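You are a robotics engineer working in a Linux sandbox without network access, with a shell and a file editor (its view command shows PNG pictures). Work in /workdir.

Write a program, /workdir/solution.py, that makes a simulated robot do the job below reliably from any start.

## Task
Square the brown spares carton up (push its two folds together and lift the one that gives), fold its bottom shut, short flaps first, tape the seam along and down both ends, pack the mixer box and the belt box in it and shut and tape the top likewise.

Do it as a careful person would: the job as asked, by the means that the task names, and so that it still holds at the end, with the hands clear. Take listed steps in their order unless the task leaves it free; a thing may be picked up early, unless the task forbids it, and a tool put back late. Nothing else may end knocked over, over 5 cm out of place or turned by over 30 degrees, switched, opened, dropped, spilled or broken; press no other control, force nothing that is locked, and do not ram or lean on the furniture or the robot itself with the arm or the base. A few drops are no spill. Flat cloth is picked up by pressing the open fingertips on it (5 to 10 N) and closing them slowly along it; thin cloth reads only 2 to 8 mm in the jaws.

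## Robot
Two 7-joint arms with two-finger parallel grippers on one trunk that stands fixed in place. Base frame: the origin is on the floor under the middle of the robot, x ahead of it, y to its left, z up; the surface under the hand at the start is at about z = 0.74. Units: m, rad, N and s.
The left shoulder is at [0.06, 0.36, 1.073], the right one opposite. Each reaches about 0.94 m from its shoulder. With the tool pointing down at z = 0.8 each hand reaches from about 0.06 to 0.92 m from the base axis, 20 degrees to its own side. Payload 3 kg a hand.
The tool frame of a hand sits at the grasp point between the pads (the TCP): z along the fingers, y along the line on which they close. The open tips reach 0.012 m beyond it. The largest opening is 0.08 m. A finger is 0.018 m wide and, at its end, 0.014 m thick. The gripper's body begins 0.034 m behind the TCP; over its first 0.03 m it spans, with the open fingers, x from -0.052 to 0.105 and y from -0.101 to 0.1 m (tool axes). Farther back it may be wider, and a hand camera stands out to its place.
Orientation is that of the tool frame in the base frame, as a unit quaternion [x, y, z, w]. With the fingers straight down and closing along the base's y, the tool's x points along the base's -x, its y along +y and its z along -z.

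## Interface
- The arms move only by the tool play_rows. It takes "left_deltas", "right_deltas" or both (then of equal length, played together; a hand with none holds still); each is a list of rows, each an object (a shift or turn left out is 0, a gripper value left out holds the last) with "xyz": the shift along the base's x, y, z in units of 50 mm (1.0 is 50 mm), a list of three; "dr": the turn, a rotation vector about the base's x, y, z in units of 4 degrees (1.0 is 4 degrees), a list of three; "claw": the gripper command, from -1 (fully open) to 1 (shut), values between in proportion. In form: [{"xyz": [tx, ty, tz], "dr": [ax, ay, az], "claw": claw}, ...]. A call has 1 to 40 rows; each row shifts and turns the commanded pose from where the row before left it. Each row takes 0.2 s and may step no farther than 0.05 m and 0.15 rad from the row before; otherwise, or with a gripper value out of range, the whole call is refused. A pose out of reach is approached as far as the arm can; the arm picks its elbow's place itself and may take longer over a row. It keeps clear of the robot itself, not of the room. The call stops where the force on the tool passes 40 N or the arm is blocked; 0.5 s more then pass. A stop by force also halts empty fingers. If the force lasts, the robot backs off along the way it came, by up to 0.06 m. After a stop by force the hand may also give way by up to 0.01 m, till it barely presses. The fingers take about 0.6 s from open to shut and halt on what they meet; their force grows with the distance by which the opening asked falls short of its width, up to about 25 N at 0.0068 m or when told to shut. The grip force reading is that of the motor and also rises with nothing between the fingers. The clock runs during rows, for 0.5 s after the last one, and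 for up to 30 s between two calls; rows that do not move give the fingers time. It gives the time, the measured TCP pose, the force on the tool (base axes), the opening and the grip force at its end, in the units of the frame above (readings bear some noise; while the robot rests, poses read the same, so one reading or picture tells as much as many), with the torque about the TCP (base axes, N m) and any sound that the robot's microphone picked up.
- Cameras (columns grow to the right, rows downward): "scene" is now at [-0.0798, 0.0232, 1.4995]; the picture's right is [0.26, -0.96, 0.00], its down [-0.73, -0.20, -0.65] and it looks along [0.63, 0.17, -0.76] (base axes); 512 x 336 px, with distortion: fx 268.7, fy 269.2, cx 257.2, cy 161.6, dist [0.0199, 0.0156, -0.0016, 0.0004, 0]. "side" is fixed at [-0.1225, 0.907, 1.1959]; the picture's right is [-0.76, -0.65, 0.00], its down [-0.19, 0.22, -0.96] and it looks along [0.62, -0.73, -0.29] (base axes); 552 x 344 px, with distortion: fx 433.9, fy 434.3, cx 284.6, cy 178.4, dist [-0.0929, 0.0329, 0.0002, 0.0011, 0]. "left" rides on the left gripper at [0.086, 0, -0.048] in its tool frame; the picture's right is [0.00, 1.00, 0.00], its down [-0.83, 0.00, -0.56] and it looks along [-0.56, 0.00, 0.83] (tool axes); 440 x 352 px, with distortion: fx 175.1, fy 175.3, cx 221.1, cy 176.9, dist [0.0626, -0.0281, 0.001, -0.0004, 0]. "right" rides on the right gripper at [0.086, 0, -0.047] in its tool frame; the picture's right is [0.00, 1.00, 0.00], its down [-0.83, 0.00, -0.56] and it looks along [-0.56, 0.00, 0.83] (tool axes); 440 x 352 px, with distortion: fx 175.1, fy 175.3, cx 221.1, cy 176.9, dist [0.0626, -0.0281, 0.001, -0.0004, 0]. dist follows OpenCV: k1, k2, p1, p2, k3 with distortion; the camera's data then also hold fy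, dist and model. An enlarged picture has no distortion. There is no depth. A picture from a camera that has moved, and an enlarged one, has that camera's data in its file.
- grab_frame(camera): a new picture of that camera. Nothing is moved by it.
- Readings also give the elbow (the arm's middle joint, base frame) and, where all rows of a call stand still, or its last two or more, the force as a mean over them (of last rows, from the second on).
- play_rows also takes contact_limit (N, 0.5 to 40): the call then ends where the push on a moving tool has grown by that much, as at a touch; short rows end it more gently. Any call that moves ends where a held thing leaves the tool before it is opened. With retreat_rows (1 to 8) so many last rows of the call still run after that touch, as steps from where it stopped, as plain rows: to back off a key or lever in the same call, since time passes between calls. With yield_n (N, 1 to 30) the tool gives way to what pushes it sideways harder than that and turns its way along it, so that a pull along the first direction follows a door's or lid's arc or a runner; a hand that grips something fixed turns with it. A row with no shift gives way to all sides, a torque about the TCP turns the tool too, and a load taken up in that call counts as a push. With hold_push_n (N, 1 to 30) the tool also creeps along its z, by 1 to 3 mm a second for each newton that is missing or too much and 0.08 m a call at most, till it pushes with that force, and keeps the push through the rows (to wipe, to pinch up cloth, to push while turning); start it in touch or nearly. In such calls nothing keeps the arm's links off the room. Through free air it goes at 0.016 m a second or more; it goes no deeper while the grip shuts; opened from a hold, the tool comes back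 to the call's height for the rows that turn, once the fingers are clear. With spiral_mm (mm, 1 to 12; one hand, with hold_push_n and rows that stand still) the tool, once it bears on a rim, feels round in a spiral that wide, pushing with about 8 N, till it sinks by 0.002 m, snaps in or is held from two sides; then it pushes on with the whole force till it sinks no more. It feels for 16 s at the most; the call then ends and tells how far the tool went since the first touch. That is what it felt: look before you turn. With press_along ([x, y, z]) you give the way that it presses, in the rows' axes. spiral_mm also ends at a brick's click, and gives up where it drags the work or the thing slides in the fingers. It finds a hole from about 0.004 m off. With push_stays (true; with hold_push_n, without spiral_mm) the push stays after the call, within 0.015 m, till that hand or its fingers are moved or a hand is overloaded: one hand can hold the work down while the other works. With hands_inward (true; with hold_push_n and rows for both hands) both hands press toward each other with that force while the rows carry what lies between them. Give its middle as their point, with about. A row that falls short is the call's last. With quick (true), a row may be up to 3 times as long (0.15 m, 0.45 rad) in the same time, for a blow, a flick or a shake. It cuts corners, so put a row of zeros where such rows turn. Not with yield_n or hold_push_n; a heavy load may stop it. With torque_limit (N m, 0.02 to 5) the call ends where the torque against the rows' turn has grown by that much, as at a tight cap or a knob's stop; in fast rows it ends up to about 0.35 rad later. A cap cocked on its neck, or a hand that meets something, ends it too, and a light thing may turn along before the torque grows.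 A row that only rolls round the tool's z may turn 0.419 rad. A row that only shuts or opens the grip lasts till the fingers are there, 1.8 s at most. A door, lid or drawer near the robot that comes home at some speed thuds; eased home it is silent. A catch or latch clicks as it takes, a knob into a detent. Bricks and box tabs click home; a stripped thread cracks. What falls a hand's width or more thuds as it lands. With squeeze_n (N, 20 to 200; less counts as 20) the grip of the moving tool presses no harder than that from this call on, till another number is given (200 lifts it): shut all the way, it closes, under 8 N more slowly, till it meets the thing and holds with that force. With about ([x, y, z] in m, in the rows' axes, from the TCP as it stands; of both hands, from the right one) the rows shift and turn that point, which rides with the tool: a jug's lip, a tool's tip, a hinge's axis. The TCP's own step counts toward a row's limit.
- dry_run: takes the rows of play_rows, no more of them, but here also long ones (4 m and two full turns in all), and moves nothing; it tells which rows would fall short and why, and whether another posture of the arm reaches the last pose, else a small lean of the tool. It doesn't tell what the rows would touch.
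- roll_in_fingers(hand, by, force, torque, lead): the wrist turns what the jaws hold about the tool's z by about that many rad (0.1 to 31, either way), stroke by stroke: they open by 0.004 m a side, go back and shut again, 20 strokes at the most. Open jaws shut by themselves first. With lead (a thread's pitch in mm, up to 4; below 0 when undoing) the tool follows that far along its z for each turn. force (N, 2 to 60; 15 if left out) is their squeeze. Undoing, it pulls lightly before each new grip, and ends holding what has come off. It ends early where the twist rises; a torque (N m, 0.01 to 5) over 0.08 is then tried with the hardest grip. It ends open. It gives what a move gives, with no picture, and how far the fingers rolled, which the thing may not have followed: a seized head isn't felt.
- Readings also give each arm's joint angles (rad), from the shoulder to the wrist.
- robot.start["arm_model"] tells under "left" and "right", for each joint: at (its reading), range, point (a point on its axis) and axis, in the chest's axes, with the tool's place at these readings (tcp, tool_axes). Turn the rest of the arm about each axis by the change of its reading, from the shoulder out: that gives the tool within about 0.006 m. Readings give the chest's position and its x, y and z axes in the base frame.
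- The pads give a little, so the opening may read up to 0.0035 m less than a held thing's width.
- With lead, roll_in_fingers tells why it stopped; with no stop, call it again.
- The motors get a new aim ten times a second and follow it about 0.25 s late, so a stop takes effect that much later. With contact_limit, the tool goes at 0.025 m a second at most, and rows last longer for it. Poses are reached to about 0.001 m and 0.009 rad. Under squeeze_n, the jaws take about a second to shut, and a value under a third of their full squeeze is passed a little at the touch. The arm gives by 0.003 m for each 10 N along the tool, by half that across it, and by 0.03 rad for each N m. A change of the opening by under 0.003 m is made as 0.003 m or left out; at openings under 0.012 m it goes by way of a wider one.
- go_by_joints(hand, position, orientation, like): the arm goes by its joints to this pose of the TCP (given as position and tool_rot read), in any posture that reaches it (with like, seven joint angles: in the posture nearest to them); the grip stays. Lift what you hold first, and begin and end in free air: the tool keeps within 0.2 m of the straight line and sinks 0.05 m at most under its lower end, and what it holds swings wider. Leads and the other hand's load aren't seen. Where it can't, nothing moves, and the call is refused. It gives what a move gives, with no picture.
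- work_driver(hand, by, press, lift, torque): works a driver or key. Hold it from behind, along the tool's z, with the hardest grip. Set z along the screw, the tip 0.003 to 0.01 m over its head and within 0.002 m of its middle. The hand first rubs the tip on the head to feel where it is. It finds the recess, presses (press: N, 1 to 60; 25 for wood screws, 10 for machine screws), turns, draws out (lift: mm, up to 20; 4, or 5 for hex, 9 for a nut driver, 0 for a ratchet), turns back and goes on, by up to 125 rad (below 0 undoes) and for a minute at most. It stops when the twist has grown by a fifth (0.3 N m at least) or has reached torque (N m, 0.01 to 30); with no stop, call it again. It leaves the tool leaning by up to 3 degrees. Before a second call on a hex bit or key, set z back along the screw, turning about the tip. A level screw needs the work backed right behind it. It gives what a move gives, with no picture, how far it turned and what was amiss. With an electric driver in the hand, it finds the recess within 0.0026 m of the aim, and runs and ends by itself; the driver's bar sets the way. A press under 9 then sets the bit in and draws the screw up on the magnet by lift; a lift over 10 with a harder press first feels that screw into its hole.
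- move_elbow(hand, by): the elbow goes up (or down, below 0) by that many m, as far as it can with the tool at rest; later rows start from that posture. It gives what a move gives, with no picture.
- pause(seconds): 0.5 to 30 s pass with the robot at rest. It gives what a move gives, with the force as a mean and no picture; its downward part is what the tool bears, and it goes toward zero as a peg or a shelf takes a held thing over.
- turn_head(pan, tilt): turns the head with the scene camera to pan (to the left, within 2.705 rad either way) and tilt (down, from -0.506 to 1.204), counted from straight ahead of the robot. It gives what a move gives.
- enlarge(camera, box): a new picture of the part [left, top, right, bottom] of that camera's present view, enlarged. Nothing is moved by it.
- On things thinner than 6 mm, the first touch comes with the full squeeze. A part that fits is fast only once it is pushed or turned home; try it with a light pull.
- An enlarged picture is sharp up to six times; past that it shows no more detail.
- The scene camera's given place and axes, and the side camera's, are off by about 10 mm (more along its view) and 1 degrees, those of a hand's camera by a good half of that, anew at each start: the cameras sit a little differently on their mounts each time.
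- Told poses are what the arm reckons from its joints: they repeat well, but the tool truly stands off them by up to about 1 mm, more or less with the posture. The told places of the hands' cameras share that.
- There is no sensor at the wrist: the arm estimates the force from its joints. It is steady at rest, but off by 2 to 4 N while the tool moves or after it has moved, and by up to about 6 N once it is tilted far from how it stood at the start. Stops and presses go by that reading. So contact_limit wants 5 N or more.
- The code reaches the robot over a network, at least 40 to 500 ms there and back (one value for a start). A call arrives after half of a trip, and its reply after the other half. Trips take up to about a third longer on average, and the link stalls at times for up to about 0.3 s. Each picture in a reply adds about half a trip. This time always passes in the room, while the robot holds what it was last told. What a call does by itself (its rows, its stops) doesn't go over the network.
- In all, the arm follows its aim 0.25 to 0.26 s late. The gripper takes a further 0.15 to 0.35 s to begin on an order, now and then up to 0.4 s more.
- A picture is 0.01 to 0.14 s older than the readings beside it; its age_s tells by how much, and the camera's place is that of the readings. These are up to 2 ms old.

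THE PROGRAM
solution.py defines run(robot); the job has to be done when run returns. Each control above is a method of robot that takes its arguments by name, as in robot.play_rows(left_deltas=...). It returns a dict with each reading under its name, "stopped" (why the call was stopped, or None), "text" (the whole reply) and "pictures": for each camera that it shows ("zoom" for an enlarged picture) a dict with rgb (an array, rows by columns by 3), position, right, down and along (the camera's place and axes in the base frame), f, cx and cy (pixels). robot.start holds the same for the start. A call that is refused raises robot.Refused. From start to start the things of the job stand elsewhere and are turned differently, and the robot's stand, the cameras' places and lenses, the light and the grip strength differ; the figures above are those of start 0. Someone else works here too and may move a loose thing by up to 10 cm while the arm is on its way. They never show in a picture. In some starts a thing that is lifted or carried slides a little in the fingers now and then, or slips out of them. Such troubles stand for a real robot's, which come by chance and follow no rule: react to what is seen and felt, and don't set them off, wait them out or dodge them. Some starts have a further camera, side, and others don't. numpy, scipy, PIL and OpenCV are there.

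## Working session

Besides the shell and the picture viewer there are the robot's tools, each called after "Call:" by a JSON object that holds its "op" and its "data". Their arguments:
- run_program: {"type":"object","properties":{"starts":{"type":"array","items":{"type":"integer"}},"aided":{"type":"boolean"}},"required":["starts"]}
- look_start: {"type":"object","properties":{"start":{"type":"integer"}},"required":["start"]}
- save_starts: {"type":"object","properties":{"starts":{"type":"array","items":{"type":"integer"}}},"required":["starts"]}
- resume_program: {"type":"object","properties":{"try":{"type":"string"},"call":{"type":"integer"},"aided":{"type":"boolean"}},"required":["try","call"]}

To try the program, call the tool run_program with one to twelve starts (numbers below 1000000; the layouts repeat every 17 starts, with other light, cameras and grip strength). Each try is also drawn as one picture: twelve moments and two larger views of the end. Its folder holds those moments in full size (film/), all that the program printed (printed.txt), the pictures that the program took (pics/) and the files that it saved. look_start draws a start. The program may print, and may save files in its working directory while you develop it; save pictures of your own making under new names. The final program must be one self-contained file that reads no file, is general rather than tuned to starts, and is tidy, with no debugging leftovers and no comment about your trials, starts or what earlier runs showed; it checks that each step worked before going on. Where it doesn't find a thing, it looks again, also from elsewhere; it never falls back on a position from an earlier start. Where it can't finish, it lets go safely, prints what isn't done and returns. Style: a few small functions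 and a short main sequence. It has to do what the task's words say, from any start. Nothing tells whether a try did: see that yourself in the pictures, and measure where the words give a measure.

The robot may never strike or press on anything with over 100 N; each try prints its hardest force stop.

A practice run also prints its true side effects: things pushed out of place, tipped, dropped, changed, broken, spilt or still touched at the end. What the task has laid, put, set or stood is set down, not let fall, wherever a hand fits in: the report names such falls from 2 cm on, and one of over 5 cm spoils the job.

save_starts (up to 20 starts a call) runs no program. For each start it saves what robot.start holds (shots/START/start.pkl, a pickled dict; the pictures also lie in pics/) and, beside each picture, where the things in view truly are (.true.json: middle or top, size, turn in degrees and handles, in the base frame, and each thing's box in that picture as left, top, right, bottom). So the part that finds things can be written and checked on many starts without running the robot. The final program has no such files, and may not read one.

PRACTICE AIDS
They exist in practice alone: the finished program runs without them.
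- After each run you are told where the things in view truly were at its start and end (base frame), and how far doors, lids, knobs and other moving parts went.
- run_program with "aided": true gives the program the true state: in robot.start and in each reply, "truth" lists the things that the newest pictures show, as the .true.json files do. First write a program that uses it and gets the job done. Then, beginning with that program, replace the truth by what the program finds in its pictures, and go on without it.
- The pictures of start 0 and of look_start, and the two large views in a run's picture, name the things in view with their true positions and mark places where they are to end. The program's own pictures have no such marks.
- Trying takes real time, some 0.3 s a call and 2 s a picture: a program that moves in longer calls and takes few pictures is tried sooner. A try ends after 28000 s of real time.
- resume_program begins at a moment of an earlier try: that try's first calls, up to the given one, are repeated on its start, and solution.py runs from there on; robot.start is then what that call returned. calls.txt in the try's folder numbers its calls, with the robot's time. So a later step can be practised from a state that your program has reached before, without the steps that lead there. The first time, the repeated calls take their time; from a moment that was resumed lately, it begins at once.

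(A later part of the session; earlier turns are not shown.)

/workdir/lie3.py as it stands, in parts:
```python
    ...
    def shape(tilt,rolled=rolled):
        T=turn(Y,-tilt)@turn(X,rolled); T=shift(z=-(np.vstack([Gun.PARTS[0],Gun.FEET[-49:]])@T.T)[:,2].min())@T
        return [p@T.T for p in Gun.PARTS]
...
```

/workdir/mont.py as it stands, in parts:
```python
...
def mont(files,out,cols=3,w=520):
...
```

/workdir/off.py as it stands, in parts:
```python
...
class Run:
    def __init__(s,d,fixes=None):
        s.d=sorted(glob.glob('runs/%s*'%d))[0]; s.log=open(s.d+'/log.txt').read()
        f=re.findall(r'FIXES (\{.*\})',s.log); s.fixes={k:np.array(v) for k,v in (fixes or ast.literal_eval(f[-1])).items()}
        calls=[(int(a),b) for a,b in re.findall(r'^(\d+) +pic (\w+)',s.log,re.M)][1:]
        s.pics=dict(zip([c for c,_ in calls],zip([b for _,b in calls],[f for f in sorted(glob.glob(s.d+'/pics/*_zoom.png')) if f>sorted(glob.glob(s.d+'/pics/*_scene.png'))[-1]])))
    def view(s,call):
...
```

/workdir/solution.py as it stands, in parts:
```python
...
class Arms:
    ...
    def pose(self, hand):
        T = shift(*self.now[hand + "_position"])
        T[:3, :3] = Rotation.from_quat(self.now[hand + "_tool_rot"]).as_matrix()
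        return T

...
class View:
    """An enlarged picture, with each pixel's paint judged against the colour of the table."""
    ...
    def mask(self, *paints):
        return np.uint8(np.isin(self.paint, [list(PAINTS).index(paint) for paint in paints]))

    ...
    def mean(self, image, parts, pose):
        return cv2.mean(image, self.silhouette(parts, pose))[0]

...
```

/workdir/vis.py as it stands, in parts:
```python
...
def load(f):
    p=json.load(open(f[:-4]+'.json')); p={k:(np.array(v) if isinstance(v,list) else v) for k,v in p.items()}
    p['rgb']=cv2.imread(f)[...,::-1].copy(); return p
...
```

View /workdir/pics/ends104.png

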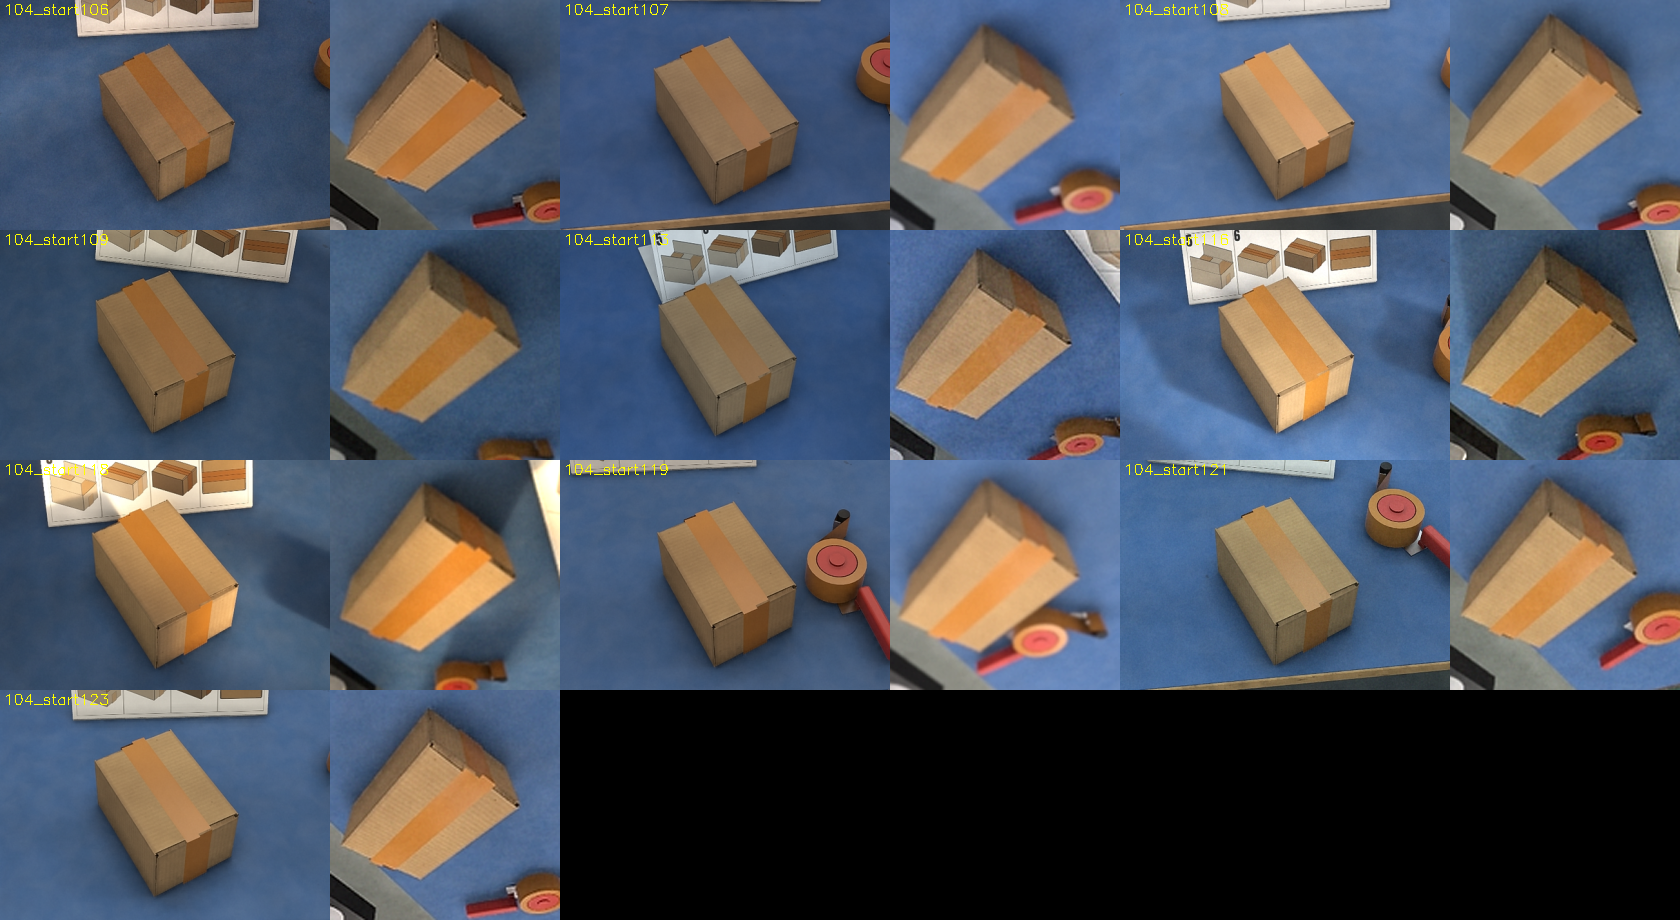

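View /workdir/pics/slips104.png

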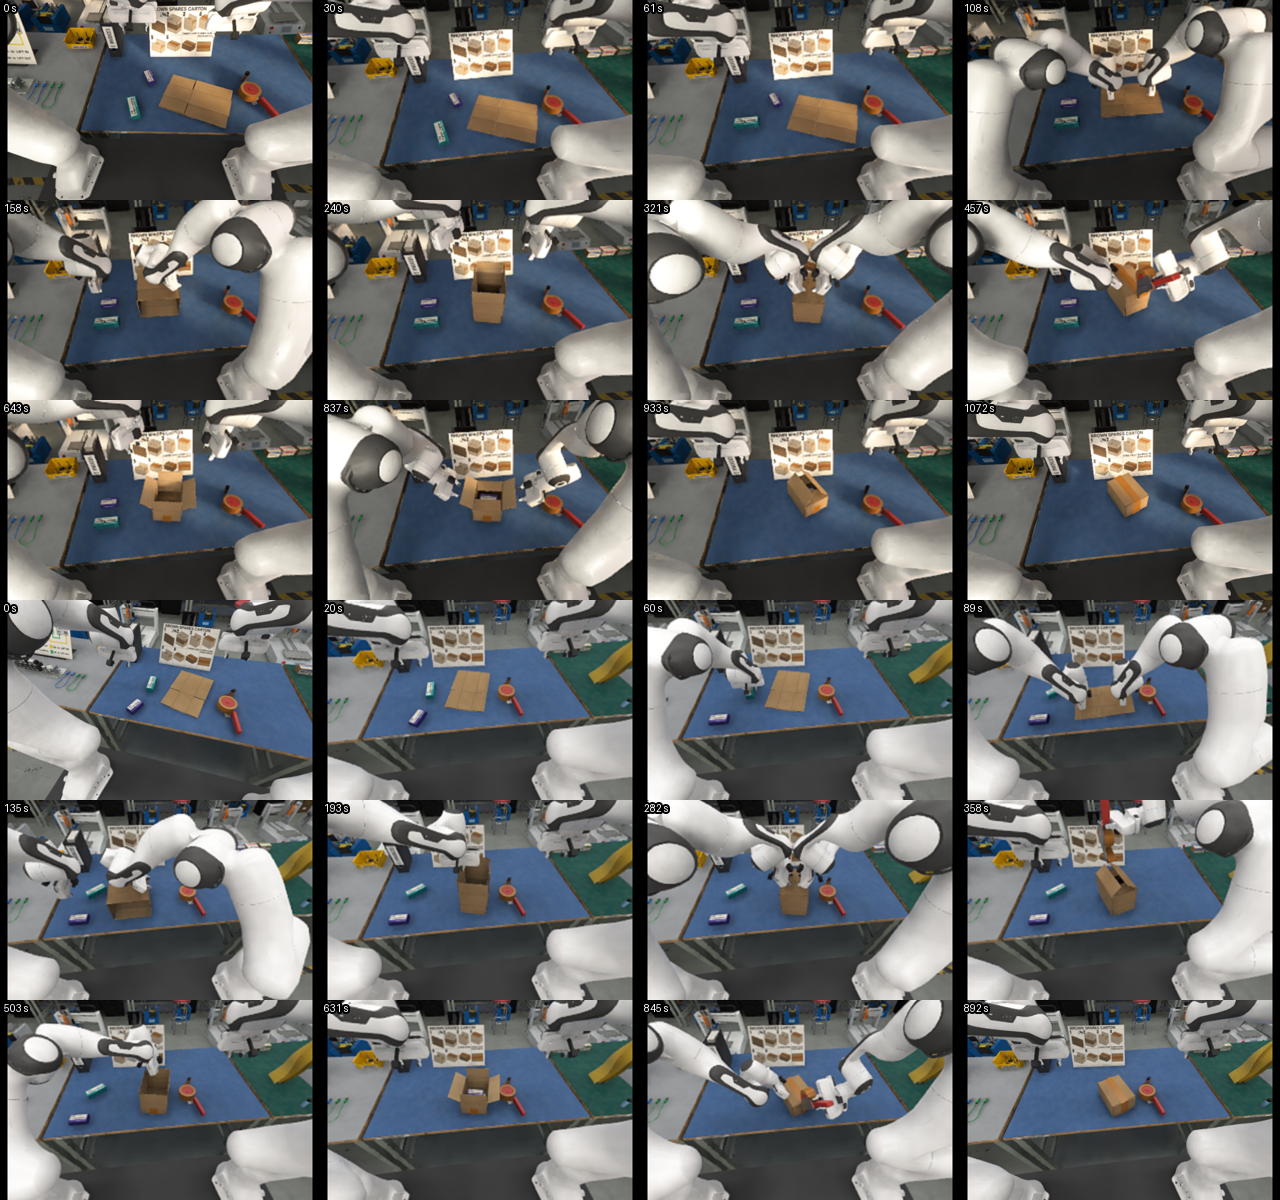

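```bash
cd /workdir && python3 - <<'E'
from off import *
fix={c:np.zeros(6) for c in ('scene','left','right')}
ims=[]
for d in sorted(glob.glob('runs/104_start1*')):
    F=sorted(glob.glob(d+'/pics/*_zoom.png')); J=[json.load(open(f[:-4]+'.json')) for f in F]
    K=[i for i,j in enumerate(J[:-1]) if j['position'][2]>1.4 and j['f']>400 and J[i+1]['position'][2]<1.4 and J[i+1]['position'][1]>-.05 and J[i+1]['position'][0]>.45]
    sc=[]
    for i in K:
        v=View('scene',load(F[i]),fix); card=np.median(v.tint[v.mask('card','tape')>0],axis=0)
        sc.append(np.mean(((v.tint-card)@(12,-3.6)>1)&(v.mask('card','tape')>0))/max(1e-9,v.mask('card','tape').mean()))
    k=next(i for i,s in zip(K,sc) if s>.12)
    a=cv2.resize(cv2.imread(F[k]),(330,230),interpolation=cv2.INTER_AREA); b=cv2.imread(F[k+1]); h,w=b.shape[:2]
    b=cv2.resize(b[int(h*.2):int(h*.68),int(w*.35):int(w*.73)],(230,230),interpolation=cv2.INTER_CUBIC)
    im=np.hstack([a,np.clip(b*1.25,0,255).astype(np.uint8)]); cv2.putText(im,d[9:]+' '+F[k][-12:-9],(3,14),0,0.5,(0,255,255),1); ims.append(im)
mont(ims,'pics/bottoms104.png',3,560)
E
cmp solution.py old/104/solution.py && echo same; grep -nE "open\(|pickle|\.json|truth|imwrite|fit\.note|fit\.last" solution.py
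```

```text
same
numpy/_core/fromnumeric.py:3860: RuntimeWarning: Mean of empty slice.
  return _methods._mean(a, axis=axis, dtype=dtype,
numpy/_core/_methods.py:136: RuntimeWarning: invalid value encountered in divide
  ret = um.true_divide(
```

View /workdir/pics/bottoms104.png

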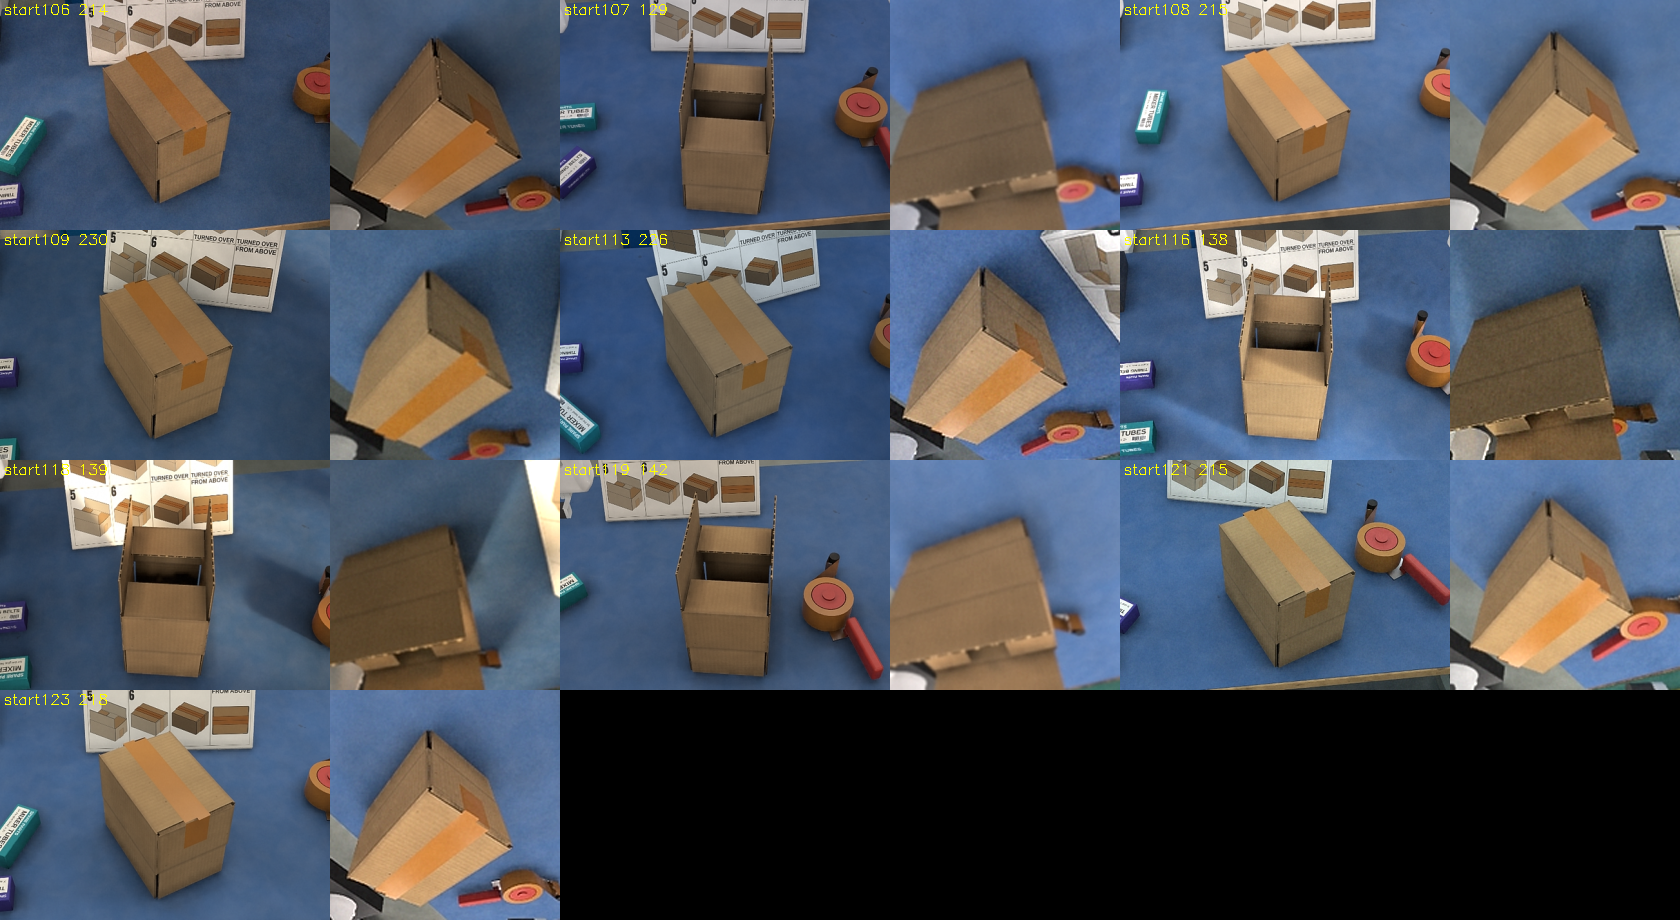

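```bash
cd /workdir && python3 - <<'E'
from off import *
ims=[]
for s in (107,116,118,119):
    d='runs/104_start%d'%s
    F=sorted(glob.glob(d+'/pics/*_zoom.png')); J=[json.load(open(f[:-4]+'.json')) for f in F]
    K=[i for i,j in enumerate(J[:-1]) if j['position'][2]>1.4 and j['f']>400 and J[i+1]['position'][2]<1.4 and J[i+1]['position'][1]>-.05 and J[i+1]['position'][0]>.45]
    k=next(i for i in K if int(F[i][-12:-9])>200)
    a=cv2.resize(cv2.imread(F[k]),(330,230),interpolation=cv2.INTER_AREA); b=cv2.imread(F[k+1]); h,w=b.shape[:2]
    b=cv2.resize(b[int(h*.2):int(h*.68),int(w*.35):int(w*.73)],(230,230),interpolation=cv2.INTER_CUBIC)
    im=np.hstack([a,np.clip(b*1.25,0,255).astype(np.uint8)]); cv2.putText(im,d[9:]+' '+F[k][-12:-9],(3,14),0,0.5,(0,255,255),1); ims.append(im)
mont(ims,'pics/bottoms104b.png',2,640)
E
cmp solution.py old/104/solution.py && echo same
```

```text
same
```

View /workdir/pics/bottoms104b.png

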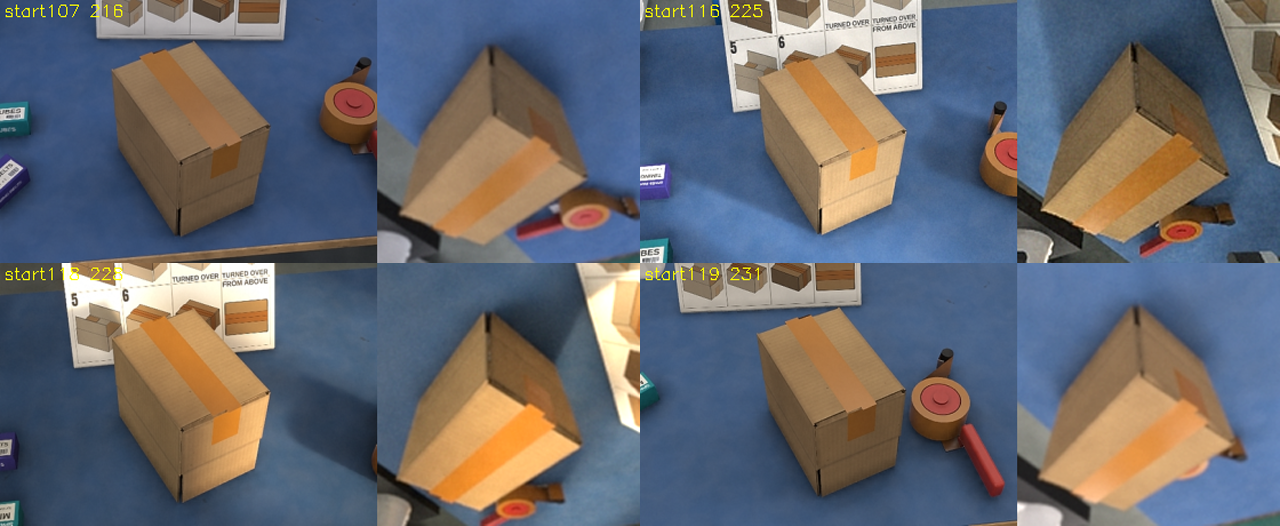

